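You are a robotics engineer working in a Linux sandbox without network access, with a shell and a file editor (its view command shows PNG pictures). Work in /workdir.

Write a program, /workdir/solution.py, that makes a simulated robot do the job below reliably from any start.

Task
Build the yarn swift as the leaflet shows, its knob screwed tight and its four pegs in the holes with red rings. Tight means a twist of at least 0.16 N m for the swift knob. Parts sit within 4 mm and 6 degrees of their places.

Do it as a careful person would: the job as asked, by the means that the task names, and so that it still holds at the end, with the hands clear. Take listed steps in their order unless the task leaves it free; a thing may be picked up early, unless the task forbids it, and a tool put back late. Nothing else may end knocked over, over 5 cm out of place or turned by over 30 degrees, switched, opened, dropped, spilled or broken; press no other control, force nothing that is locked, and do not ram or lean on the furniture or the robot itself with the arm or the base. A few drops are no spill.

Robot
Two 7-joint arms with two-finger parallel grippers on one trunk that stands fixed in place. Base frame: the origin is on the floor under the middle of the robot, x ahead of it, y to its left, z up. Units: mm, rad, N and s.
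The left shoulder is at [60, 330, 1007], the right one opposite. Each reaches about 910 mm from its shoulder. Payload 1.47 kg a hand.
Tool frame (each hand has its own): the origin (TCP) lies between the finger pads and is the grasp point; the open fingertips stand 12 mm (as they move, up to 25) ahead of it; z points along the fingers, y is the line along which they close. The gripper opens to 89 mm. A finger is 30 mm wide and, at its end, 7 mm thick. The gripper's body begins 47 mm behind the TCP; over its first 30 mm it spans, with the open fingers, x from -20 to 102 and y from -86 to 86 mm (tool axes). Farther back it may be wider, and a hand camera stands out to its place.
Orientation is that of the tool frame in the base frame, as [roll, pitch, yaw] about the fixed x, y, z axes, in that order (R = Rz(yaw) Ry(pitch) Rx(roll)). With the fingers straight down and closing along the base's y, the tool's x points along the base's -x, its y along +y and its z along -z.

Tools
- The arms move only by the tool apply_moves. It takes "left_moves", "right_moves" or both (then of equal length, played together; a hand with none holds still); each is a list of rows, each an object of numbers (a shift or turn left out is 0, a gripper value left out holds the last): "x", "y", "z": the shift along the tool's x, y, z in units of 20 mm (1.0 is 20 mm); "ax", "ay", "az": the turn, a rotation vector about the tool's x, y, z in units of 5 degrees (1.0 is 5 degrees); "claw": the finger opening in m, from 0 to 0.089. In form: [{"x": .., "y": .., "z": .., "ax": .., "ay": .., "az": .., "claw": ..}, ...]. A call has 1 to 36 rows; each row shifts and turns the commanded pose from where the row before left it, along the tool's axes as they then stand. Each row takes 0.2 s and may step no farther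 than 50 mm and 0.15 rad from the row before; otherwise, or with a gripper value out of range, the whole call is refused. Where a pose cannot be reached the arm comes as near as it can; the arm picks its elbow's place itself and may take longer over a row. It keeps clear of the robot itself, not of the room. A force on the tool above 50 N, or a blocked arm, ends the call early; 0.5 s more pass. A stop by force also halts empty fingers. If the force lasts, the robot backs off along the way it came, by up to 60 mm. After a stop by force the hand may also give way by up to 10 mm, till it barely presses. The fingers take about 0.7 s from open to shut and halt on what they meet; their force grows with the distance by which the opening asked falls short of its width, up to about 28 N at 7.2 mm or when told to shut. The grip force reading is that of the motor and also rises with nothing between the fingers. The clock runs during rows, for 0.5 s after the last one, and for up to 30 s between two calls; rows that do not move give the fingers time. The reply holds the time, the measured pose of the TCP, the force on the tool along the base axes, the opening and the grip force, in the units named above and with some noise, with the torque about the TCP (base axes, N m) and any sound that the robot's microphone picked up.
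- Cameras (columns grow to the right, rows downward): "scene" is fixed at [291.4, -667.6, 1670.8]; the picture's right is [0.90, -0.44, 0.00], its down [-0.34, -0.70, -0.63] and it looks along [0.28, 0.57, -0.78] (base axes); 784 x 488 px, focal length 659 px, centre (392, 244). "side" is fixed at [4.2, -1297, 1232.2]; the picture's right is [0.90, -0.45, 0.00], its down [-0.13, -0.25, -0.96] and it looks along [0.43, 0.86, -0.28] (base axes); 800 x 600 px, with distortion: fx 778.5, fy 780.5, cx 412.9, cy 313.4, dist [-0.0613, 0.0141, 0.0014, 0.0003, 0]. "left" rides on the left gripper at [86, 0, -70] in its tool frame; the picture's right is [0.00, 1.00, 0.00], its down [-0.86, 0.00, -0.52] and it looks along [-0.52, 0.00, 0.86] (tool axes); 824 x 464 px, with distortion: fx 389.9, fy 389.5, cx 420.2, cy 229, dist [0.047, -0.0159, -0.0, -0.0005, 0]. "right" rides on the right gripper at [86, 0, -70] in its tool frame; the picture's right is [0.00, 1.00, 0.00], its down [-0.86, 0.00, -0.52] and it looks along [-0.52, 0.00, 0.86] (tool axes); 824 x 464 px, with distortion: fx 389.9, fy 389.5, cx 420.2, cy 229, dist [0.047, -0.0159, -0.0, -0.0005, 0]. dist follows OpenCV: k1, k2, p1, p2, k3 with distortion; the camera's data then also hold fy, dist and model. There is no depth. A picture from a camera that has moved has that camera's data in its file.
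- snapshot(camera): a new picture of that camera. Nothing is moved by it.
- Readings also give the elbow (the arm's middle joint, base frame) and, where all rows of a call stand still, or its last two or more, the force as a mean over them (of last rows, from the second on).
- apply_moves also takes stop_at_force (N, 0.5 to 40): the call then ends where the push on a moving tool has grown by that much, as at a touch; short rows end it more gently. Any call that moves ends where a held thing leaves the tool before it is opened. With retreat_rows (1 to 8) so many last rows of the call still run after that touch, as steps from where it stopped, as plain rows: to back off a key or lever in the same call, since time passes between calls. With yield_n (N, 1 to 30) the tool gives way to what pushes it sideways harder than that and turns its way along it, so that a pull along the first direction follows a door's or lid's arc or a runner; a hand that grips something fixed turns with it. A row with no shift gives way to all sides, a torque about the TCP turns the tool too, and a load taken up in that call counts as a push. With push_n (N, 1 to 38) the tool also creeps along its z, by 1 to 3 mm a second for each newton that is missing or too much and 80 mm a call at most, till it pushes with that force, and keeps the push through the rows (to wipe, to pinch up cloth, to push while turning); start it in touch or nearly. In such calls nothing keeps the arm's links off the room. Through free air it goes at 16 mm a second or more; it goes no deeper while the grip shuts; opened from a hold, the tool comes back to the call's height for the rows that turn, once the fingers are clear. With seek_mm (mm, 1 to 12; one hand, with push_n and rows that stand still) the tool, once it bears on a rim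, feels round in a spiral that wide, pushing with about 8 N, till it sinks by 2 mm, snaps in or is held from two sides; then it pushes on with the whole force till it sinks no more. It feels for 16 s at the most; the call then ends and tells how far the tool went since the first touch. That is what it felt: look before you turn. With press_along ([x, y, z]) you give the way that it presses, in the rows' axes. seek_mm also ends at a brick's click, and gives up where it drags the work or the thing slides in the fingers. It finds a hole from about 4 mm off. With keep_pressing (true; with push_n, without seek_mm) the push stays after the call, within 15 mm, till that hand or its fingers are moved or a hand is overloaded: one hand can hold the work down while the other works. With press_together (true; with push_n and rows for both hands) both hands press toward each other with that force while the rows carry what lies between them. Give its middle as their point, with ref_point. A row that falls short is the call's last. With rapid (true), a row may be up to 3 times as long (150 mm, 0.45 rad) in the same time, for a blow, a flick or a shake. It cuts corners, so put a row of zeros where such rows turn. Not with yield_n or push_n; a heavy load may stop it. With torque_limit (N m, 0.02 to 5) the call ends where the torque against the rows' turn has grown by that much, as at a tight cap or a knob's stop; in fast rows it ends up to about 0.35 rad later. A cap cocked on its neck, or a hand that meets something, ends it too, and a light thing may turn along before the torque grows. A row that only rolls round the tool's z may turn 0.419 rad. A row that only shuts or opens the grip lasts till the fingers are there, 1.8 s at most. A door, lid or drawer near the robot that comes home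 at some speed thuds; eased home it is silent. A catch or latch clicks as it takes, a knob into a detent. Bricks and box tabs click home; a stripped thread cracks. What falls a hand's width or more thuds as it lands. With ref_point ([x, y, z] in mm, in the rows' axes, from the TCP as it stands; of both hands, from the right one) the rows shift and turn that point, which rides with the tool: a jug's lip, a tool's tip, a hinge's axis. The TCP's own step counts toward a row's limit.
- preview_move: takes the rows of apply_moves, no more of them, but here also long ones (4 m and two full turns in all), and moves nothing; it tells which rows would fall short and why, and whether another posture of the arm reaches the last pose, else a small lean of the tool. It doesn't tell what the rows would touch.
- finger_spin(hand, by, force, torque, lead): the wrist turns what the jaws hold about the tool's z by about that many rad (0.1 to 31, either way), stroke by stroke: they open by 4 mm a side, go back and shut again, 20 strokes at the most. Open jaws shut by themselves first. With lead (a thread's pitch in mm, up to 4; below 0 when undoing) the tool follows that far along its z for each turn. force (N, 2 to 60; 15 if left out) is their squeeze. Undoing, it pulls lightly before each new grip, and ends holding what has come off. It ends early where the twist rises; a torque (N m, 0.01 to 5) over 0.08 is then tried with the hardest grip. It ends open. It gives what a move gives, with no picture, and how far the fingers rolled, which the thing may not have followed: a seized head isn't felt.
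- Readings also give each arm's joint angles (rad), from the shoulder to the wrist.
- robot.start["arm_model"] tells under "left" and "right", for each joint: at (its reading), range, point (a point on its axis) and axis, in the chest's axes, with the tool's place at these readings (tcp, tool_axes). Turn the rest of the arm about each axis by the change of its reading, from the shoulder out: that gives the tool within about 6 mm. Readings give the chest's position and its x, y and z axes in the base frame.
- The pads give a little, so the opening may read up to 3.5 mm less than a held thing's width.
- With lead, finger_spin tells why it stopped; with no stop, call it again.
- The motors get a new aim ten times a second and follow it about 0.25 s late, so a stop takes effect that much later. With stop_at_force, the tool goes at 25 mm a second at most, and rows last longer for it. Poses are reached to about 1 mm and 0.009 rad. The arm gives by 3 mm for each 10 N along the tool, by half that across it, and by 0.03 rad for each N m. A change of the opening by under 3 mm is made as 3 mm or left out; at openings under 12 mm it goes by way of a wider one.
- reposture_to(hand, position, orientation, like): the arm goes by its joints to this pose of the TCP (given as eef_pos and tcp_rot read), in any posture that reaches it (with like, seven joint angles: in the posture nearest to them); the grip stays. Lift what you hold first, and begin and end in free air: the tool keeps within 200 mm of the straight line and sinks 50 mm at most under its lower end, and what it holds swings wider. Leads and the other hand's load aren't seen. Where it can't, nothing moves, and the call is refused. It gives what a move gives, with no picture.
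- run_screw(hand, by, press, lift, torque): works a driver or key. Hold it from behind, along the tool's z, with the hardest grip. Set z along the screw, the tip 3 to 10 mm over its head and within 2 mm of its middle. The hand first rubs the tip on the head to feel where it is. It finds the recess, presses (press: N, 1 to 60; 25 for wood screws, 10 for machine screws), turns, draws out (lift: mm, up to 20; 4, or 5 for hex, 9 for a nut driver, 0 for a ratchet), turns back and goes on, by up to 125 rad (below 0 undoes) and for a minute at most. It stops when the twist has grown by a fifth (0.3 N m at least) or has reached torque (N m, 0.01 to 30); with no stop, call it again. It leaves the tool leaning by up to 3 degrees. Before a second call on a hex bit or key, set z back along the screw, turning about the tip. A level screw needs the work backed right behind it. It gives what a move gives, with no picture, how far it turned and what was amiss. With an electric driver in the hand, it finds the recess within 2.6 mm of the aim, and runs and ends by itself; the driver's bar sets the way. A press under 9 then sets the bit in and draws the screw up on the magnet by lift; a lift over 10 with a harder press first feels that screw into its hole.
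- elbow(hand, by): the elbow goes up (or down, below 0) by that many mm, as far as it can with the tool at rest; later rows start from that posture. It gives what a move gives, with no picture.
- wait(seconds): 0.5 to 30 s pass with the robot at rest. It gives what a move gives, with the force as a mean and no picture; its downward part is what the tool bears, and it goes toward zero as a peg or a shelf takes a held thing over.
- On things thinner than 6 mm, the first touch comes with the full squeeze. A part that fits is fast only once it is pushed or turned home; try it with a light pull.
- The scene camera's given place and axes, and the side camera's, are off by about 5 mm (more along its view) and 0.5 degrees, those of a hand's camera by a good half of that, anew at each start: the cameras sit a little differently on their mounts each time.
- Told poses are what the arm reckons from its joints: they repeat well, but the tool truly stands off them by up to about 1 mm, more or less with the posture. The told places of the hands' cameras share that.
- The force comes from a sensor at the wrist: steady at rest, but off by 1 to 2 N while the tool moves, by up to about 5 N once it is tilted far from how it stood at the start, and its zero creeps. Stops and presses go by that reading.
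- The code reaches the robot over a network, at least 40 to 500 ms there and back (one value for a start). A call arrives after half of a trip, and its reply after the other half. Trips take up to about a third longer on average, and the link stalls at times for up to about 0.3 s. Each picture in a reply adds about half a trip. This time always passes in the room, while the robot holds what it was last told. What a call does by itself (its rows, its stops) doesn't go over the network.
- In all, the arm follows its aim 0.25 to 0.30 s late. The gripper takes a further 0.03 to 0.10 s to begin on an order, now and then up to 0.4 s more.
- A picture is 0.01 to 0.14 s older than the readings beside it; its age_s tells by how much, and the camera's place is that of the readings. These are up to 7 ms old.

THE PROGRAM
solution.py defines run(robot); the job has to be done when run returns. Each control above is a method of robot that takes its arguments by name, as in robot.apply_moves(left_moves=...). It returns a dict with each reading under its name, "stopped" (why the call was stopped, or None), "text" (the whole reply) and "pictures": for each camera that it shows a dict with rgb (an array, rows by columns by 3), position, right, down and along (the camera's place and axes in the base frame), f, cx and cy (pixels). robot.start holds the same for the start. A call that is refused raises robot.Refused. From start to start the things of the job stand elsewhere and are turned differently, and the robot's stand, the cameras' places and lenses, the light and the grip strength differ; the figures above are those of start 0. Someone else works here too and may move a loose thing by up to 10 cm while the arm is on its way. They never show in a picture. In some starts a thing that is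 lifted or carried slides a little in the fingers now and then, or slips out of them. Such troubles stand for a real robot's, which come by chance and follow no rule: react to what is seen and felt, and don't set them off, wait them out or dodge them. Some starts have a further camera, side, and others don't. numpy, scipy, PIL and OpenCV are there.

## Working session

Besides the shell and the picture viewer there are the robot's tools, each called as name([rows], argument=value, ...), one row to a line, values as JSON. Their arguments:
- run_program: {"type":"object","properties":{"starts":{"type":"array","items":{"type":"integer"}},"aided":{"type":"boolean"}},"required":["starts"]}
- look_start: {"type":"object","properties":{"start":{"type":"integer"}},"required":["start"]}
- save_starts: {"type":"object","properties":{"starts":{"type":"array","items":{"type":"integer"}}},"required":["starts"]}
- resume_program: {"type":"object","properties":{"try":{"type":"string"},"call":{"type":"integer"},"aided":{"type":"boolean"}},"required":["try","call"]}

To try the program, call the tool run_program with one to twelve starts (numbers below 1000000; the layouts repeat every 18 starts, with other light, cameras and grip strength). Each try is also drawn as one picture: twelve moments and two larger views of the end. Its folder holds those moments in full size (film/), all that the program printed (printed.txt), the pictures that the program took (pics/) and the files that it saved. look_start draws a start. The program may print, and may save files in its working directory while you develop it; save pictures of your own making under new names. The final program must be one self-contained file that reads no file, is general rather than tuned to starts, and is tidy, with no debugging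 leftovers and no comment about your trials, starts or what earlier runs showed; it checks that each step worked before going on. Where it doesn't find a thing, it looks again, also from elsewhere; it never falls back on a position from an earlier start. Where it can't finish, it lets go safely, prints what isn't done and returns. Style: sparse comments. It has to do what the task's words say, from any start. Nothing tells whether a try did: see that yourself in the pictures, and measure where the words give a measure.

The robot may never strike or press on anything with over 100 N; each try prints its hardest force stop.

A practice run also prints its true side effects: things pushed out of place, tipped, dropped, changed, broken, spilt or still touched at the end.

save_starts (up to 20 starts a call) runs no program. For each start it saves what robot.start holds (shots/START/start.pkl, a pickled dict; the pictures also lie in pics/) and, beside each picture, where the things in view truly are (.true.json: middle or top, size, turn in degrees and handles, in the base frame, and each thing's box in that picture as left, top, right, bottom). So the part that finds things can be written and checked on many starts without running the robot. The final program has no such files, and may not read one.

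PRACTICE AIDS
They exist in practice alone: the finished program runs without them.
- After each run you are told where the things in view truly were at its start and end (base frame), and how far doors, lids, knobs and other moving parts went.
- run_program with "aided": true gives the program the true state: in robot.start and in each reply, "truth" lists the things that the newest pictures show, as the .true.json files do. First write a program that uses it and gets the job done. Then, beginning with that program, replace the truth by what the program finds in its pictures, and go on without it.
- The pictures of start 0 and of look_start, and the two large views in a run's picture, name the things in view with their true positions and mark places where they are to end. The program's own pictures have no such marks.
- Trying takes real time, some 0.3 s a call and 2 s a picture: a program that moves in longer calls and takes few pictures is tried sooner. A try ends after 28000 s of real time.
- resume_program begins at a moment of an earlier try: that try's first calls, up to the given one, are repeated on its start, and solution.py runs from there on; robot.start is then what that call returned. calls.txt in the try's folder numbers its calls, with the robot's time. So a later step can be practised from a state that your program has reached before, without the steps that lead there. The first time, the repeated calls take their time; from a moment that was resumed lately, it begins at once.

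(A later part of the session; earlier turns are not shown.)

```bash
cd /workdir; ls; wc -l src/*.py; cat dev/build.sh; cat src/a_base.py src/b_view.py src/c_fit.py
```

```text
__pycache__
dev
old
pics
runs
shots
solution.py
src
start0
v
  105 src/a_base.py
  120 src/b_view.py
  112 src/c_fit.py
  153 src/d_search.py
  155 src/e_hand.py
  160 src/f_bench.py
  259 src/g_job.py
 1064 total
#!/bin/bash
# build.sh [tail.py] : sources + optional development tail -> solution.py
cd /workdir; for f in src/[a-z]_*.py; do cat $f; [ $f != "$(ls src/[a-z]_*.py | tail -1)" ] && printf '\n\n'; done | cat -s > solution.py
python3 - <<'PY'
import re
s=open('/workdir/solution.py').read()
s=re.sub(r'\n\n+((?:#[^\n]*\n)*(?:def|class) )',r'\n\n\n\1',s)
s=re.sub(r'(\n    [^\n]*)\n\n([A-Z#])',r'\1\n\n\n\2',s)
open('/workdir/solution.py','w').write(s)
PY
[ -n "$1" ] && cat "$@" >> solution.py; python3 -m py_compile solution.py
"""Builds the yarn swift: bearing ring, lower arm, upper arm, knob, then four pegs in the red-ringed holes."""
import copy
import itertools

import cv2
import numpy as np
from scipy import ndimage
from scipy.optimize import least_squares, linear_sum_assignment
from scipy.spatial import ConvexHull
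from scipy.spatial.transform import Rotation

# Sizes of the parts in mm. The swift's arms are called bars here, to tell them from the robot's.
BASE_R, BASE_H, SPINDLE_R, SHOULDER_H, STUD_H = 71.9, 30.0, 5.0, 67.0, 76.0
RING_R, RING_H = 21.0, 16.0
KNOB_R, KNOB_H = 16.0, 18.0
BAR_HALF, BAR_R, BAR_H, NOTCH_R, NOTCH_H = 165.0, 14.0, 20.0, 14.5, 10.0
HOLE_R, MARK_R = 5.4, 11.5
GREEN, RED, BLUE = 85.0, 117.0, 149.0
PEG_R, PEG_H, HEAD_R, HEAD_H, TENON_R, TENON_H, BLOCK_H = 8.0, 106.0, 9.5, 100.7, 5.0, 14.0, 24.0
UP = np.array([0.0, 0.0, 1.0])


class Trouble(Exception):
    """A step went wrong; it may be tried again."""


def way(angle):
    angle = np.radians(angle)
    return np.stack([np.cos(angle), np.sin(angle), np.zeros_like(angle)], -1)


def bearing(v):
    return np.degrees(np.arctan2(v[..., 1], v[..., 0]))


def wrap(angle, period=360.0):
    return (angle + period / 2) % period - period / 2


def apart(a, b):
    return np.hypot(a[..., 0] - b[..., 0], a[..., 1] - b[..., 1])


def unit(v):
    return v / np.linalg.norm(v, axis=-1, keepdims=True)


def at(p, z):
    return np.array([p[0], p[1], z], float)


def ramp(x, low, high):
    return np.clip((x - low) / (high - low), 0, 1)


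def facing(heading, tilt=0.0):
    """Tool axes: fingers down, the camera on the side of heading, the fingers leaning that way by tilt."""
    return Rotation.from_euler('ZXY', np.stack(np.broadcast_arrays(heading, 180, tilt), -1), degrees=True).as_matrix()


def fingertips(opening):
    """How far the fingertips stand ahead of the TCP."""
    return np.sqrt(55 ** 2 - (opening / 2 - 9) ** 2) - 30


class Frame:
    """A place and three axes."""

    def __init__(self, origin, axes=None):
        self.origin = np.array(origin, float)
        self.axes = np.eye(3) if axes is None else axes

    @classmethod
    def level(cls, origin, yaw=0.0):
        return cls(origin, Rotation.from_euler('z', yaw, degrees=True).as_matrix())

    @classmethod
    def posed(cls, pose):
        return cls(pose[:3], facing(*pose[3:]))

    def out(self, points):
        return self.origin + np.asarray(points, float) @ self.axes.T

    def into(self, points):
        return (points - self.origin) @ self.axes

    def carry(self, frame):
        return Frame(self.out(frame.origin), self.axes @ frame.axes)

    def relative(self, frame):
        return Frame(self.into(frame.origin), self.axes.T @ frame.axes)

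    @property
    def inverse(self):
        return self.relative(Frame(np.zeros(3)))

    @property
    def yaw(self):
        return bearing(self.axes[:, 0])

    @property
    def lean(self):
        return np.degrees(np.arccos(np.clip(self.axes[2, 2], -1, 1)))


class Camera:
    """What is learnt about a hand's camera: how it sits on its mount, and how the table's colour looks to it."""

    def __init__(self):
        self.mount = np.zeros(6)
        self.table = None


class View:
    """A hand's picture as warmth, greenness and lightness, each relative to the table."""

    def __init__(self, picture, camera):
        self.camera = camera
        self.told = np.array(picture['position'], float), np.array([picture[k] for k in ('right', 'down', 'along')], float)
        self.lens = np.array([[picture['f'], 0, picture['cx']], [0, picture.get('fy', picture['f']), picture['cy']], [0, 0, 1.0]])
        self.dist = np.array(picture.get('dist', [0] * 5), float)
        self.set_mount(camera.mount)
        r, g, b = cv2.split(np.log(cv2.GaussianBlur(np.asarray(picture['rgb'], np.float32), (0, 0), 0.7) + 6))
        colour = np.dstack([r - b, g - (r + b) / 2, (r + g + b) / 3])
        self.clear = np.ones(r.shape, np.float32)
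        self.warm, self.green, self.light = cv2.split(colour - self.table_colour(colour))

    def set_mount(self, mount):
        place, axes = self.told
        self.place = place + mount[:3] @ axes
        self.axes = Rotation.from_rotvec(mount[3:], degrees=True).as_matrix() @ axes

    def table_colour(self, colour):
        """The table is the greenest large area; its colour is followed from picture to picture."""
        px = cv2.blur(colour, (7, 7))[::4, ::4].reshape(-1, 3)
        if self.camera.table is None:
            self.camera.table = np.median(px[px[:, 1] > np.percentile(px[:, 1], 70)], 0)
        for _ in range(3):
            off = px - self.camera.table
            green = px[(np.abs(off[:, 0]) < 0.15) & (off[:, 1] > -0.022) & (off[:, 1] < 0.045)]
            if len(green) > 1500:
                self.camera.table = np.median(green, 0)
        return self.camera.table

    def behind(self, bodies):
        """The same view with these convex bodies masked out."""
        view = copy.copy(self)
        view.clear = self.clear.copy()
        for body in bodies:
            ahead = body[(body - self.place) @ self.axes[2] > 15]
            if len(ahead):
                cv2.fillConvexPoly(view.clear, cv2.convexHull(self.project(ahead).round().astype(np.int32)), 0.0)
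        return view

    def unmasked(self):
        view = copy.copy(self)
        view.clear = np.ones_like(self.clear)
        return view

    def project(self, points):
        p = (points - self.place) @ self.axes.T
        x, y = (np.clip(p[..., k] / np.maximum(p[..., 2], 1e-3), -9, 9) for k in (0, 1))
        k1, k2, p1, p2, k3 = self.dist
        r2 = np.minimum(x * x + y * y, 2.0)
        k = 1 + r2 * (k1 + r2 * (k2 + r2 * k3))
        u = x * k + 2 * p1 * x * y + p2 * (r2 + 2 * x * x)
        v = y * k + 2 * p2 * x * y + p1 * (r2 + 2 * y * y)
        return np.stack([u, v], -1) * np.diag(self.lens)[:2] + self.lens[:2, 2]

    def rays(self, pixels):
        flat = cv2.undistortPoints(np.array(pixels, float).reshape(-1, 1, 2), self.lens, self.dist)[:, 0]
        return unit(np.c_[flat, np.ones(len(flat))] @ self.axes)

    def on_level(self, rays, z):
        return self.place + rays * (z - self.place[2]) / rays[..., 2:]

    def grain(self, points):
        """The size of a pixel at these points."""
        return np.linalg.norm(points - self.place, axis=-1) / self.lens[0, 0]

    def sample(self, points, *images):
        """Each image at these points, and last whether the point is in clear view."""
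        uv = self.project(points).astype(np.float32)
        grid = uv.reshape(-1, uv.shape[-2], 2)
        return [cv2.remap(image, grid, None, cv2.INTER_LINEAR).reshape(uv.shape[:-1]) for image in (*images, self.clear)]

    def edges(self, image, points, outward, reach):
        """Rays to where the image falls most steeply going outward near each point; which have such a fall; which are in view."""
        pixel = self.grain(points)[:, None]
        extent = reach / np.median(pixel) + 2
        steps = np.arange(-extent, extent + 0.1, 0.5)
        values, clear = self.sample(points[:, None] + (steps * pixel)[..., None] * outward[:, None], image)
        fall = -7 * ndimage.gaussian_filter1d(values, 1.5, axis=1, order=1, mode='nearest')
        fall[ndimage.minimum_filter1d(clear, 9, axis=1) < 0.99] = 0
        rows, k = np.arange(len(points)), 3 + np.argmax(fall[:, 3:-3], 1)
        before, peak, after = fall[rows, k - 1], fall[rows, k], fall[rows, k + 1]
        good = (peak > 0.2) & (peak >= before) & (peak >= after) & (before * after > 0)
        shift = steps[k] + (before - after) / np.minimum(before - 2 * peak + after, -1e-9) / 4
        return unit(points + np.where(good, shift, 0)[:, None] * pixel * outward - self.place), good, clear.min(1) > 0.99

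    def mix(self, warm, green, light):
        return warm * self.warm + green * self.green + light * self.light

    def walnut(self):
        return ramp(self.warm, 0.14, 0.28) * ramp(0.1 * self.warm - self.green, 0.11, 0.15)

    def beech(self):
        return ramp(self.warm, 0.3, 0.42) * ramp(0.1 * self.warm - self.green, 0.15, 0.11)

    def grey(self):
        return ramp(np.abs(self.warm - 0.03), 0.25, 0.15) * ramp(-self.green, 0.04, 0.08) * ramp(-self.green, 0.22, 0.17)

    def white(self):
        return self.grey() * ramp(self.light, -0.05, 0.2)

    def black(self):
        return self.grey() * ramp(self.light, 0.1, -0.1)

    def thing(self):
        return np.max([self.walnut(), self.beech(), self.grey()], 0)

    def bare(self):
        return ramp(np.abs(self.warm), 0.25, 0.15) * ramp(np.abs(self.green - 0.01), 0.075, 0.045)


# Mixes of warmth, greenness and lightness in which a material stands out from what lies round it.
WALNUT, BEECH, WHITE, BLACK, SHADE = (0.7, -3, -0.3), (1, -1, 0.4), (-1, -3, 1), (-1, -3, -1), (0, 0, -1)
PAINT = {GREEN: (-0.6, 2, 0), RED: (0, -2, 0), BLUE: (-0.7, 0, 0)}
# How freely a fit may shift (mm) and turn (degrees) a part, along and about its own axes.
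FIXED = 1e-3
STANDING = (20, 20, FIXED, FIXED, FIXED, FIXED)
LYING = (20, 20, 1, FIXED, FIXED, 10)
NUDGED = (2, 2, 2, FIXED, FIXED, FIXED)


def lathe(*profile):
    """Points on a round body, from its radii and heights."""
    return np.vstack([radius * way(np.arange(0, 360, 10.0)) + UP * z for radius, z in profile])


def block(start, end, low, high):
    return np.array(list(itertools.product(np.linspace(start, end, 9), (-BAR_R, BAR_R), (low, high))))


# An outline is a colour, points, and at each point the outward and the tangent direction.
def rim(colour, radius, z, x=0.0, count=24):
    spokes = way(np.arange(count) * 360 / count)
    return colour, [x, 0, z] + radius * spokes, spokes, np.cross(UP, spokes)


def silhouette(colour, bodies, eye, count):
    """The outline of these convex bodies together, as seen from the eye."""
    edges, cones = [], []
    for body in bodies:
        hull = ConvexHull(np.vstack([eye, body]))
        touching = (hull.simplices == 0).any(1)
        edges.append(hull.points[np.sort(hull.simplices[touching])[:, 1:]])
        cones.append(hull.equations[touching])
    start, end = np.vstack(edges).transpose(1, 0, 2)
    spans = np.linalg.norm(np.cross(unit(start - eye), unit(end - eye)), axis=1)
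    share, k = np.modf(np.interp(np.linspace(0, spans.sum(), 2 * count + 1)[1::2], np.r_[0, np.cumsum(spans)], np.arange(len(spans) + 1)))
    k = k.astype(int)
    points, outward = start[k] + share[:, None] * (end - start)[k], np.vstack(cones)[k, :3]
    free = np.all([((points + outward) @ cone[:, :3].T + cone[:, 3]).max(1) > 0.5 for cone in cones], 0)
    return colour, points[free], outward[free], unit(end - start)[k[free]]


class Kind:
    """A sort of part: its convex bodies, the circles on its upper and under side, and how high it sits on the swift."""

    def __init__(self, name, colour, bodies, marks=(), undermarks=(), seat=0.0):
        self.name, self.colour, self.bodies, self.marks, self.undermarks, self.seat = name, colour, bodies, marks, undermarks, seat
        self.points = np.vstack(bodies)
        length, self.width, self.height = np.ptp(self.points, axis=0)
        self.long = length > 2 * self.width

    def shape(self, eye):
        def rise(mark):
            return unit(eye - mark[1].mean(0))[2]
        marks = [mark for mark in self.marks if rise(mark) > 0.3] + [mark for mark in self.undermarks if rise(mark) < -0.3]
        return [silhouette(self.colour, self.bodies, eye, 20 + 60 * len(self.bodies)), *marks]


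def bar(name, low, high):
    bodies = [block(-BAR_HALF, -NOTCH_R, 0, BAR_H), block(-NOTCH_R, NOTCH_R, low, high), block(NOTCH_R, BAR_HALF, 0, BAR_H)]
    paint = [rim(PAINT[r], MARK_R, BAR_H, side * r) for r in PAINT for side in (-1, 1)]
    return Kind(name, BEECH, bodies, [rim(SHADE, HOLE_R, high), *paint], [rim(SHADE, HOLE_R, low)], BASE_H + RING_H)


BASE = Kind('base', WALNUT, [lathe((71.3, 3), (BASE_R, 16.5), (50, BASE_H)), lathe((5, BASE_H), (5, SHOULDER_H), (3, STUD_H))])
RING = Kind('bearing ring', WHITE, [lathe((20.5, 0), (21, 0.5), (21, 15.5), (20.5, RING_H))],
            *([rim(SHADE, 5.3, z), rim(WHITE, 20.8, z, count=48)] for z in (RING_H, 0.0)), BASE_H)
LOWER, UPPER = bar('lower arm', 0, NOTCH_H), bar('upper arm', NOTCH_H, BAR_H)
KNOB = Kind('knob', BLACK, [lathe((9, 0), (15, 5), (15, 18))], [rim(SHADE, 3, 18.0)], [rim(SHADE, 3, 0.0)], SHOULDER_H)
PEG = Kind('peg', WALNUT, [lathe((4.3, 0), (5, 1), (5, TENON_H)), lathe((8, TENON_H), (8, 50), (8, 86), (6, 90)),
                           lathe((6, 90), (9.5, 97), (9.5, 101), (5, 106))], seat=LOWER.seat + BAR_H - TENON_H)


def fit(views, shape, frame, slack, reach):
    """Moves a frame till the outlines lie on edges in the views. Also gives how many points were met, and how many were in view."""
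    stiffness = np.diag(1 / np.r_[slack[:3], np.radians(slack[3:])] ** 2)
    moved, met, visible = np.zeros(6), 0, 0
    for span in (reach, reach / 2, 1.0, 1.0):
        rows, visible = [], 0
        for view in views:
            for colour, points, outward, tangent in shape(frame.into(view.place)):
                world = frame.out(points)
                if len(points) and view.sample(world)[0].any():
                    rays, good, clear = view.edges(view.mix(*colour), world, outward @ frame.axes.T, span)
                    normals = unit(np.cross(rays, tangent @ frame.axes.T))
                    rows.append(np.c_[points, normals, normals @ view.place, 0.1 + 0.4 * view.grain(world)][good])
                    visible += np.sum(clear | good)
        rows = np.vstack(rows + [np.zeros((0, 8))])
        if len(rows) < 8:
            return frame, 0, visible
        points, normals, level, grain = rows[:, :3], rows[:, 3:6], rows[:, 6], rows[:, 7]
        for tolerance in np.geomspace(span + 0.1, 0.1, 6):
            miss = np.sum(frame.out(points) * normals, 1) - level
            weight = 1 / (grain ** 2 + (miss * grain / (grain + tolerance)) ** 2)
            slope = np.c_[normals @ frame.axes, np.cross(points, normals @ frame.axes)]
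            step = -np.linalg.solve(slope.T * weight @ slope + stiffness, slope.T * weight @ miss + stiffness @ moved)
            moved += step
            frame = frame.carry(Frame(step[:3], Rotation.from_rotvec(step[3:]).as_matrix()))
        met = np.sum(np.abs(miss) < 2 * grain)
    return frame, met, visible


def locate(views, kind, guesses, slack=None, reach=8.0):
    """The part's frame near the guess that suits the views best, if one of them shows it clearly."""
    best, found = 0.0, None
    for guess in guesses:
        frame = fit(views, kind.shape, guess, slack or (LYING if kind.long else STANDING), reach)[0]
        met, visible = np.transpose([fit([view], kind.shape, frame, NUDGED, 2)[1:] for view in views])
        score = met.sum() / (visible.sum() + 15)
        if score > best and np.max(met / (visible + 15)) > 0.5:
            best, found = score, frame
    return found
```

```bash
cd /workdir; cat src/d_search.py src/e_hand.py src/f_bench.py
```

```text
def blobs(mask):
    """Middle and radius, in pixels, of each roundish patch."""
    found = []
    for outline in cv2.findContours(mask.astype(np.uint8), cv2.RETR_EXTERNAL, cv2.CHAIN_APPROX_NONE)[0]:
        hull = cv2.convexHull(outline)
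        if len(hull) > 5:
            middle, axes, _ = cv2.fitEllipse(hull)
            if min(axes) > max(7, 0.45 * max(axes)) and cv2.contourArea(hull) > 0.65 * axes[0] * axes[1]:
                found.append((np.array(middle), max(axes) / 2))
    return found


def bar_ends(view):
    """Where the green, red and blue ring of each bar end in view lie; their spacing tells how far off they are."""
    seen = view.clear > 0
    greens = blobs(seen & (view.mix(*PAINT[GREEN]) > 0.2))
    blues = blobs(seen & (view.warm < -0.2) & (view.green < -0.06) & (view.light > -0.7))
    ends = []
    for (red, size), (green, a), (blue, b) in itertools.product(blobs(seen & (view.green < -0.25)), greens, blues):
        gap = np.linalg.norm(blue - green)
        if 2.5 < gap / size < 7 and np.linalg.norm((green + blue) / 2 - red) < 0.12 * gap and max(a, b, size) < 1.6 * min(a, b, size):
            rays = view.rays([green, red, blue])
            if rays[:, 2].max() < -0.4:
                slopes = rays / -rays[:, 2:]
                ends.append(view.place + slopes * (BLUE - GREEN) / apart(slopes[0], slopes[2]))
    return ends


def spot_bars(views, z):
    """The bars that lie level with their undersides at this height, the most often seen first."""
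    top, groups = z + BAR_H, []
    for view in views:
        for end in bar_ends(view):
            if abs(end[1, 2] - top) < 0.07 * (view.place[2] - top):
                green, red, blue = view.on_level(end - view.place, top)
                axis = unit(blue - green)
                same = [g for g in groups if apart(g[0][0] - RED * g[0][1], red - RED * axis) < 20 and abs(g[0][1] @ axis) > 0.97]
                if not same:
                    groups.append([])
                (same or groups)[-1].append((red, axis))
    bars = []
    for group in sorted(groups, key=len, reverse=True):
        reds, axes = map(np.array, zip(*group))
        ahead = axes @ axes[0] > 0
        red = np.median(reds[ahead], 0)
        axis = unit(np.median(axes, 0) if ahead.all() else red - np.median(reds[~ahead], 0))
        bars.append(Frame.level(at(red - RED * axis, z), bearing(axis)))
    return bars


def circle_ray(view, colour, radius, centre, reach, least):
    """The ray to the middle of a level circle that is expected about here, if enough of it is seen."""
    frame, met, _ = fit([view], lambda eye: [rim(colour, radius, 0.0, count=40)], Frame(centre), STANDING, reach)
    return unit(frame.origin - view.place) if met > 40 * least else None


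def notch_up(views, bar):
    """Whether the middle hole opens into a notch: it is then seen lower than the bar's top."""
    top, votes = bar.origin + UP * BAR_H, 0.0
    for view in views:
        ray = circle_ray(view, SHADE, HOLE_R, top - UP * NOTCH_H / 2, 5, 0.5)
        if ray is not None:
            votes += apart(view.on_level(ray, top[2]), top) - apart(view.on_level(ray, top[2] - NOTCH_H), top)
    return votes > 0


def calibrate(views, bars):
    """Sets the cameras' mounts so that all views agree on the bars' rings. Gives the height at which the bars lie."""
    cameras = list(dict.fromkeys(view.camera for view in views))
    seen = []
    for view, (k, bar) in itertools.product(views, enumerate(bars)):
        rays = {x: circle_ray(view, PAINT[abs(x)], MARK_R, bar.out([x, 0, BAR_H]), 6, 0.75) for r in PAINT for x in (r, -r)}
        along = [x for x in rays if rays[x] is not None]
        if len(along) > 1:
            seen.append((view, k, np.array(along)[:, None], np.array([rays[x] for x in along]) @ view.axes.T))
    if not seen:
        raise Trouble('the coloured rings are not seen')
    n = 6 * len(cameras)

    def misses(q):
        mounts, poses = q[:n].reshape(-1, 6), q[n + 1:].reshape(-1, 3)
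        out = [(mounts / [6, 6, 6, 1, 1, 1]).ravel()]
        for view, k, along, rays in seen:
            view.set_mount(mounts[cameras.index(view.camera)])
            points = at(poses[k], q[n] + BAR_H) + along * way(poses[k, 2])
            out.append(np.cross(points - view.place, rays @ view.axes).ravel())
        return np.concatenate(out)
    q = np.concatenate([*(c.mount for c in cameras), bars[0].origin[2:], *([*b.origin[:2], b.yaw] for b in bars)])
    for scale in (3.0, 0.6):
        q = least_squares(misses, q, loss='cauchy', f_scale=scale, max_nfev=25).x
    for camera, mount in zip(cameras, q[:n].reshape(-1, 6)):
        camera.mount = mount
    for view in views:
        view.set_mount(view.camera.mount)
    return q[n]


class Grid:
    """A square raster on the table."""

    def __init__(self, low, high, step):
        self.low, self.step = np.array(low[:2], float), step
        x, y = (np.arange(low[k], high[k], step, dtype=np.float32) for k in (0, 1))
        self.points = np.dstack([*np.meshgrid(x, y, indexing='ij'), np.zeros((len(x), len(y)), np.float32)])

    def cells(self, points):
        return np.clip(np.round((points[..., :2] - self.low) / self.step), 0, np.array(self.points.shape[:2]) - 1).astype(np.int32)

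    def read(self, values, points):
        return values[tuple(np.moveaxis(self.cells(points), -1, 0))]

    def cover(self, body):
        mask = np.zeros(self.points.shape[:2], np.uint8)
        return cv2.fillConvexPoly(mask, cv2.convexHull(self.cells(body)[:, ::-1].copy()), 1) > 0

    def widen(self, values, radius):
        size = 2 * round(radius / self.step) + 1
        return cv2.dilate(values.astype(np.float32), cv2.getStructuringElement(cv2.MORPH_ELLIPSE, (size, size)))

    def mean(self, values, radius, hollow=0.0):
        """Mean over a disc or an annulus round each cell."""
        n = int(radius / self.step)
        r = np.hypot(*np.mgrid[-n:n + 1, -n:n + 1]) * self.step
        kernel = ((r <= radius) & (r >= hollow)).astype(np.float32)
        return cv2.filter2D(values.astype(np.float32), -1, kernel / kernel.sum())

    def consensus(self, views, colours, heights):
        """For each colour, how much of it the views see above each cell at these heights; last, how many views see there."""
        total = 0
        for view in views:
            images = [colour(view) * view.clear for colour in colours]
            seen = np.mean([view.sample(self.points + UP * z, *images) for z in heights], 0)
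            total = total + seen * ramp(-unit(self.points + UP * heights[0] - view.place)[..., 2], 0.45, 0.7)
        return [*(total[:-1] / np.maximum(total[-1], 0.3)), total[-1]]

    def peaks(self, score, least, spacing):
        top = (score > least) & (score == ndimage.maximum_filter(score, int(2 * spacing / self.step)))
        found = []
        for point in self.points[top][np.argsort(-score[top])].astype(float):
            if all(apart(point, other) > spacing for other in found):
                found.append(point)
        return found

    def discs(self, views, colour, radius, z):
        share, bare, count = self.consensus(views, (colour, View.bare), [z])
        around = self.mean(share + 0.3 * (1 - bare) * (count > 0.3), radius + 16, radius + 8)
        return self.peaks(self.mean(share, radius - 2, 0.4 * radius) - around, 0.35, radius)

    def rods(self, views, colour, heights):
        share, count = self.consensus(views, (colour,), heights)
        return self.peaks((self.mean(share, 5) - self.mean(share, 26, 18)) * (count > 1.2), 0.4, 22)


def finger_bodies(opening):
    """Boxes round the fingers and their links, in the tool frame."""
    boxes = ((2, -30, 12), (-22, -60, 20), (-46, -66, 42))
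    return [np.array(list(itertools.product((-18, 18), side * (opening / 2 + np.array([-2, thick])), fingertips(opening) + np.array([front, back]))))
            for side in (-1, 1) for front, back, thick in boxes]


def hand_points(opening):
    """Points on the underside of the fingers, the camera and the wrist, in the tool frame."""
    profile = ((0, fingertips(opening)), (7, fingertips(opening)), (14, 0), (27, -20), (41, -34))
    fingers = [(x, side * (opening / 2 + y), z) for x in (-15, 0, 15) for side in (-1, 1) for y, z in profile]
    body = list(itertools.product(np.linspace(-20, 102, 8), np.linspace(-45, 45, 6), [-47]))
    return np.vstack([fingers, body, 60 * way(np.arange(0, 360, 20.0)) - 90 * UP])


def nearest_on(course, point):
    """The frame on this course that lies nearest to the point."""
    options = []
    for a, b in zip(course, course[1:]):
        line = b.origin - a.origin
        share = np.clip((point - a.origin) @ line / max(line @ line, 1e-9), 0, 1)
        turn = Rotation.from_matrix(a.axes.T @ b.axes).as_rotvec()
        options.append(Frame(a.origin + share * line, a.axes @ Rotation.from_rotvec(share * turn).as_matrix()))
    return min(options, key=lambda frame: np.linalg.norm(frame.origin - point))


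class Hand:
    """One arm. A pose is x, y, z of the TCP, then heading and tilt in degrees. A held part's frame is given in the tool frame."""

    def __init__(self, robot, side):
        self.robot, self.side, self.sign = robot, side, 1 if side == 'left' else -1
        self.reply, self.camera, self.held = robot.start, Camera(), None
        self.shoulder = robot.start['chest position'] + np.array([60, 330 * self.sign, 0]) @ np.array(robot.start['chest axes'])
        self.aim = self.tool

    def read(self, name):
        return np.array(self.reply[f'{self.side}_{name}'], float)

    @property
    def tool(self):
        return Frame(self.read('eef_pos'), Rotation.from_euler('xyz', self.read('tcp_rot')).as_matrix())

    @property
    def opening(self):
        return float(self.read('opening'))

    @property
    def force(self):
        return self.read('mean force' if self.side + '_mean force' in self.reply else 'contact_force')

    @property
    def load(self):
        """Where the held part is."""
        return self.tool.carry(self.held.frame)

    @property
    def pose(self):
        return self.pose_of(self.aim)

    def pose_of(self, frame):
        """The frame as a pose, its heading counted the way the wrist stands now."""
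        now = self.azimuth(self.aim.origin) + self.sign * np.degrees(self.read('joint angles')[6])
        heading = now + wrap(bearing(frame.axes[:, 1]) + 90 - now)
        return np.r_[frame.origin, heading, np.degrees(np.arcsin(frame.axes[2, 0]))]

    def azimuth(self, point):
        return bearing(point[..., :3] - self.shoulder)

    def spare(self, poses):
        """How much farther the arm could stretch at these poses."""
        fingers, line = facing(poses[:, 3], poses[:, 4])[..., 2], poses[:, :3] - self.shoulder
        return 649 - np.hypot(np.sum(line * fingers, 1) - 247, np.linalg.norm(np.cross(line, fingers), axis=1) - 76)

    def within_reach(self, poses):
        """The poses, drawn toward the shoulder where they lie too far out."""
        for _ in range(3):
            poses[:, :3] -= way(self.azimuth(poses)) * np.maximum(2 - self.spare(poses), 0)[:, None]
        return poses

    def send(self, frames, claw=None, **options):
        """Moves through the frames, one row each. Tells whether the move was cut short."""
        for first in range(0, len(frames), 36):
            course = [self.aim, *frames[first:first + 36]]
            rows = []
            for a, b in zip(course, course[1:]):
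                step = a.relative(b)
                turn = Rotation.from_matrix(step.axes).as_rotvec(degrees=True)
                rows.append(dict(zip(('x', 'y', 'z', 'ax', 'ay', 'az'), np.r_[step.origin / 20, turn / 5].tolist())))
            if claw is not None:
                rows[0]['claw'] = claw / 1000
            self.reply = self.robot.apply_moves(**{self.side + '_moves': rows}, **options)
            if self.reply['stopped'] or 'push_n' in options or 'out of reach' in self.reply['text']:
                self.aim = nearest_on(course, self.tool.origin) if 'on the row' in self.reply['text'] else self.tool
                return True
            self.aim = course[-1]
        return False

    def move(self, *poses, **options):
        frames, last = [], self.pose
        for pose in poses:
            change = np.asarray(pose, float) - last
            count = int(max(1, np.ceil(np.linalg.norm(change[:3]) / 40), np.ceil(np.hypot(*change[3:]) / 8)))
            frames += map(Frame.posed, self.within_reach(np.linspace(last, last + change, count + 1)[1:]))
            last = last + change
        return self.send(frames, **options)

    def shift(self, by, step=15.0, **options):
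        """Moves straight and comes to rest."""
        count = int(max(1, np.ceil(np.linalg.norm(by) / step)))
        frames = [Frame(p, self.aim.axes) for p in np.linspace(self.aim.origin, self.aim.origin + by, count + 1)[1:]]
        return self.send(frames + frames[-1:] * 2, **options)

    def settle(self, goal, point=np.zeros(3)):
        """Goes to a frame close by, and makes up for what the readings say this point of the tool is still off."""
        pose = self.pose_of(goal)
        stopped = self.move(pose, pose, pose)
        goal = self.aim
        for _ in range(2):
            shift = goal.out(point) - self.tool.out(point)
            turn = Rotation.from_matrix(goal.axes @ self.tool.axes.T).as_rotvec(degrees=True)
            shift, turn = shift * (np.abs(shift) > [0.6, 0.6, 1.5]), turn * (np.abs(turn) > [0.6, 0.6, 0.35])
            if stopped or not (shift.any() or turn.any()):
                break
            axes = Rotation.from_rotvec(-turn, degrees=True).as_matrix() @ goal.axes
            self.aim = Frame(goal.out(point) - shift - axes @ point, axes)
            stopped = self.move(pose, pose, pose)

    def sink(self, depth, limit, step=2.0):
        """Goes down by this much unless something bears the tool, and tells whether it does. A stop that does not recur was noise."""
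        end, stops = self.aim.origin[2] - depth, [np.inf]
        while self.shift(UP * (end - self.aim.origin[2]), step, stop_at_force=limit):
            stops.append(self.tool.origin[2])
            if stops[-1] > stops[-2] - 0.7 or 'as much as was asked' not in str(self.reply['stopped']):
                return True
        return False

    def press(self, force, **options):
        self.send([self.aim] * 3, push_n=force, press_along=(-self.aim.axes[2]).tolist(), **options)

    def spin(self, **options):
        self.reply = self.robot.finger_spin(hand=self.side, **options)
        self.aim = self.tool

    def grip(self, width):
        self.send([self.aim], claw=width)

    def rest(self):
        self.reply = self.robot.wait(seconds=0.5)

    def view(self, picture):
        return View(picture, self.camera).behind(map(self.tool.out, finger_bodies(self.opening)))

    def look(self):
        self.rest()
        return self.view(self.robot.snapshot(camera=self.side)['pictures'][self.side])
def holds(kind):
    """The tool's frames on a part: high up on a peg, else with the fingertips just above its underside."""
    if kind is PEG:
        return [Frame(UP * (kind.height - 30), facing(0, tilt)) for tilt in (0, 10, 20, 30)]
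    found = []
    for tilt, offset in itertools.product((0,) if kind is KNOB else (0, 10, 20), (34, 48, 65, -34, -48) if kind.long else (0,)):
        axes = facing(0, tilt)
        pad = np.array([-offset, 0, 3 - (fingertips(kind.width) - 15) * axes[2, 2] + 15 * axes[2, 0]])
        found.append(Frame(pad - 15 * axes[:, 2], axes))
    return found


class Part:
    def __init__(self, kind, frame):
        self.kind, self.frame = kind, frame

    def bodies(self, grow=0.0):
        return [self.frame.out(body + grow * np.sign(np.round(body - body.mean(0), 3))) for body in self.kind.bodies]

    def on(self, frame):
        return Part(self.kind, frame.carry(self.frame))


class Bench:
    """What stands where on the table. The frames of built parts are given in the swift's frame."""

    def __init__(self):
        self.grid = Grid((180, -760), (1060, 600), 4.0)
        self.z = self.swift = self.clutter = None
        self.loose, self.built = [], [Part(BASE, Frame(np.zeros(3)))]

    @property
    def parts(self):
        return self.loose + [part.on(self.swift) for part in self.built]

    def count(self, kind):
        return sum(part.kind is kind for part in self.built)

    def holes(self):
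        """The seats of the pegs that are not yet in."""
        seats = [Frame.level(at(RED * way(angle), PEG.seat), angle) for angle in (0.0, 90.0, 180.0, 270.0)]
        return [seat for seat in seats if all(apart(seat.origin, part.frame.origin) > 20 for part in self.built)]

    def follow_swift(self, views, arm=None):
        """Finds the swift anew: by its base, or by a bar, if possible the one that points along arm. Tells whether it was found."""
        bars = [part for part in self.built if part.kind.long]
        kind = LOWER if bars else BASE
        arm = arm if len(bars) == 2 and arm is not None else bars[0].frame.yaw if bars else 0.0

        def guesses():
            if self.swift:
                yield from (self.swift.carry(Frame.level(UP * kind.seat, arm + 90 * k)) for k in range(max(1, len(bars))))
            if bars:
                yield from spot_bars(views, self.z + kind.seat)
            else:
                yield from (Frame(at(p, self.z)) for p in self.grid.discs(views, View.walnut, BASE_R, self.z + 25))
        for guess in guesses():
            frame = locate(views, kind, [guess])
            if frame:
                yaw = self.swift.yaw if self.swift else 0.0
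                self.swift = Frame.level(at(frame.origin, self.z), yaw + (wrap(frame.yaw - yaw - arm, 180 / len(bars)) if bars else 0))
                return True
        return False

    def take_stock(self, views):
        """Finds the swift, the loose parts and whatever else is in the way."""
        if not self.follow_swift(views):
            raise Trouble('the base is not seen')
        if self.count(UPPER):
            self.built = [part for part in self.built if part.kind is not PEG]
            self.built += [Part(PEG, seat) for seat in self.holes() if locate(views, PEG, [self.swift.carry(seat)], reach=5)]
        self.loose = []
        fine = Grid((200, -720), (900, 560), 3.0)
        guesses = [(LOWER if notch_up(views, bar) else UPPER, bar) for bar in spot_bars(views, self.z)]
        for kind, colour in ((RING, View.white), (KNOB, View.black)):
            if not self.count(kind):
                guesses += [(kind, Frame(at(p, self.z))) for p in fine.discs(views, colour, kind.width / 2, self.z + 10)[:4]]
        rods = fine.rods(views, View.walnut, self.z + np.linspace(45, 105, 4))
        guesses += [(PEG, Frame(at(p, self.z + BLOCK_H - TENON_H))) for p in rods[:8]]
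        for kind, guess in guesses:
            frame = locate(views, kind, [guess])
            if frame and (kind is PEG or all(part.kind is not kind for part in self.parts)):
                if all(apart(frame.origin, part.frame.origin) > 14 for part in self.parts):
                    self.loose.append(Part(kind, frame))
        self.map_clutter(views)

    def map_clutter(self, views):
        """Heights of the things that are no parts: low where the table is covered, tall for rods, and the leaflet's slope."""
        views = [view.behind(body for part in self.parts for body in part.bodies(2)) for view in views]
        bare, thing, count = self.grid.consensus(views, (View.bare, View.thing), [self.z])
        covered = (bare < 0.4) & (count > 0.3)
        low = ndimage.binary_opening(covered & (thing > 0.4), np.ones((3, 3)))
        wood, count = self.grid.consensus(views, (View.beech,), self.z + np.linspace(80, 160, 5))
        depth, along, _ = np.moveaxis(self.leaflet(covered).into(self.grid.points), -1, 0)
        slope = np.clip(1.4 * (depth + 10), 0, 275) * (np.abs(along) < 230)
        self.clutter = np.maximum(low * np.where((wood > 0.5) & (count > 0.8), 200, 35), slope)

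    def leaflet(self, covered):
        """The leaflet's foot: a long straight edge beyond the swift, with bare table before it."""
        window, options = Grid((-120, -240), (121, 241), self.grid.step).points, []
        beyond = (self.grid.points[..., 0] > self.swift.origin[0]) & (np.abs(self.grid.points[..., 1] - self.swift.origin[1]) < 400)
        for yaw in np.arange(-24.0, 25, 2):
            depth, along, _ = np.moveaxis(Frame.level(np.zeros(3), yaw).into(window), -1, 0)
            kernel = np.sign(depth) * (np.abs(depth) < 24) * (np.abs(along) < 210)
            score = cv2.filter2D(covered.astype(np.float32), -1, kernel) * beyond
            options.append((score.max(), yaw, *self.grid.points.reshape(-1, 3)[score.argmax()]))
        _, yaw, *foot = max(options)
        return Frame.level(foot, yaw)

    def floor(self, *without):
        """The height of whatever is topmost in each cell."""
        top = self.z + self.clutter
        for part, placed in zip(self.loose + self.built, self.parts):
            for body in placed.bodies() if part not in without else ():
                top = np.where(self.grid.cover(body), np.maximum(top, body[:, 2].max()), top)
        return top

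    def lack(self, floor, poses, points):
        """How much higher the tool must be at each pose for each of these points of it to clear the floor."""
        world = poses[:, None, :3] + points @ facing(poses[:, 3], poses[:, 4]).transpose(0, 2, 1)
        return self.grid.read(floor, world) - world[..., 2]

    def route(self, hand, goal):
        """Poses that lead up, across and down to the goal, clear of everything."""
        start = hand.pose
        count = int(np.max(np.abs(goal - start) / [28, 28, np.inf, 7, 7])) + 2
        path = np.linspace(start, goal, count)
        points = np.vstack([hand_points(hand.opening), *(hand.held.bodies() if hand.held else ())])
        need = path[:, 2] + self.lack(self.grid.widen(self.floor(), 20) + 18, path, points).max(1)
        z = np.maximum(ndimage.maximum_filter1d(need, 3), path[:, 2])
        path[:, 2] = np.minimum(np.maximum.accumulate(z), np.maximum.accumulate(z[::-1])[::-1])
        return [path[0], *path, path[-1], goal]


MARGINS = {0: 60, 4: 16, 8: 6, 12: 3, 18: 1.5, 28: 0.7}


class Planner:
    """Rates the ways in which a hand can hold a part at a given place."""

    def __init__(self, bench, *without):
        floor = bench.floor(*without)
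        self.bench, self.floors = bench, {margin: bench.grid.widen(floor, margin) for margin in MARGINS}

    def best(self, hand, kind, frame, hold):
        """The lowest cost and its pose. Room round the hand counts most, then reach, then an easy wrist."""
        ahead = hand.azimuth(frame.origin)
        turns = wrap(frame.yaw - ahead + np.array([0, 180])) if kind.long else np.arange(-120.0, 121, 10)
        poses = np.array([[*Frame.level(frame.origin, ahead + t).out(hold.origin), ahead + t, np.degrees(np.arcsin(hold.axes[2, 0]))] for t in turns])
        points = hand_points(kind.width + 2 * GAP)
        hits = {margin: np.sum(self.bench.lack(floor, poses, points) > 0, 1) for margin, floor in self.floors.items()}
        cost = 4 * hits[0] + sum(weight * (hits[margin] > 0) for margin, weight in MARGINS.items())
        cost += kind.long * (abs(hold.origin[0]) / 5 + 3 * (hold.origin[0] > 5))
        cost += (turns / 90) ** 2 + 20 * ramp(np.abs(turns), 125, 150) + poses[:, 4] / 8 + ramp(apart(poses, hand.shoulder), 380, 250) * 6
        cost += 3 * ramp(hand.spare(poses + np.r_[0, 0, 1, 0, 0] * (self.bench.z + 265 - poses[0, 2])), 15, -25)
        cost += 1000 * (hand.spare(poses + np.r_[0, 0, 85, 0, 0]) < 3) + 1000 * (np.abs(turns) > 150)
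        return cost.min(), poses[cost.argmin()]


GAP = 7.0
```

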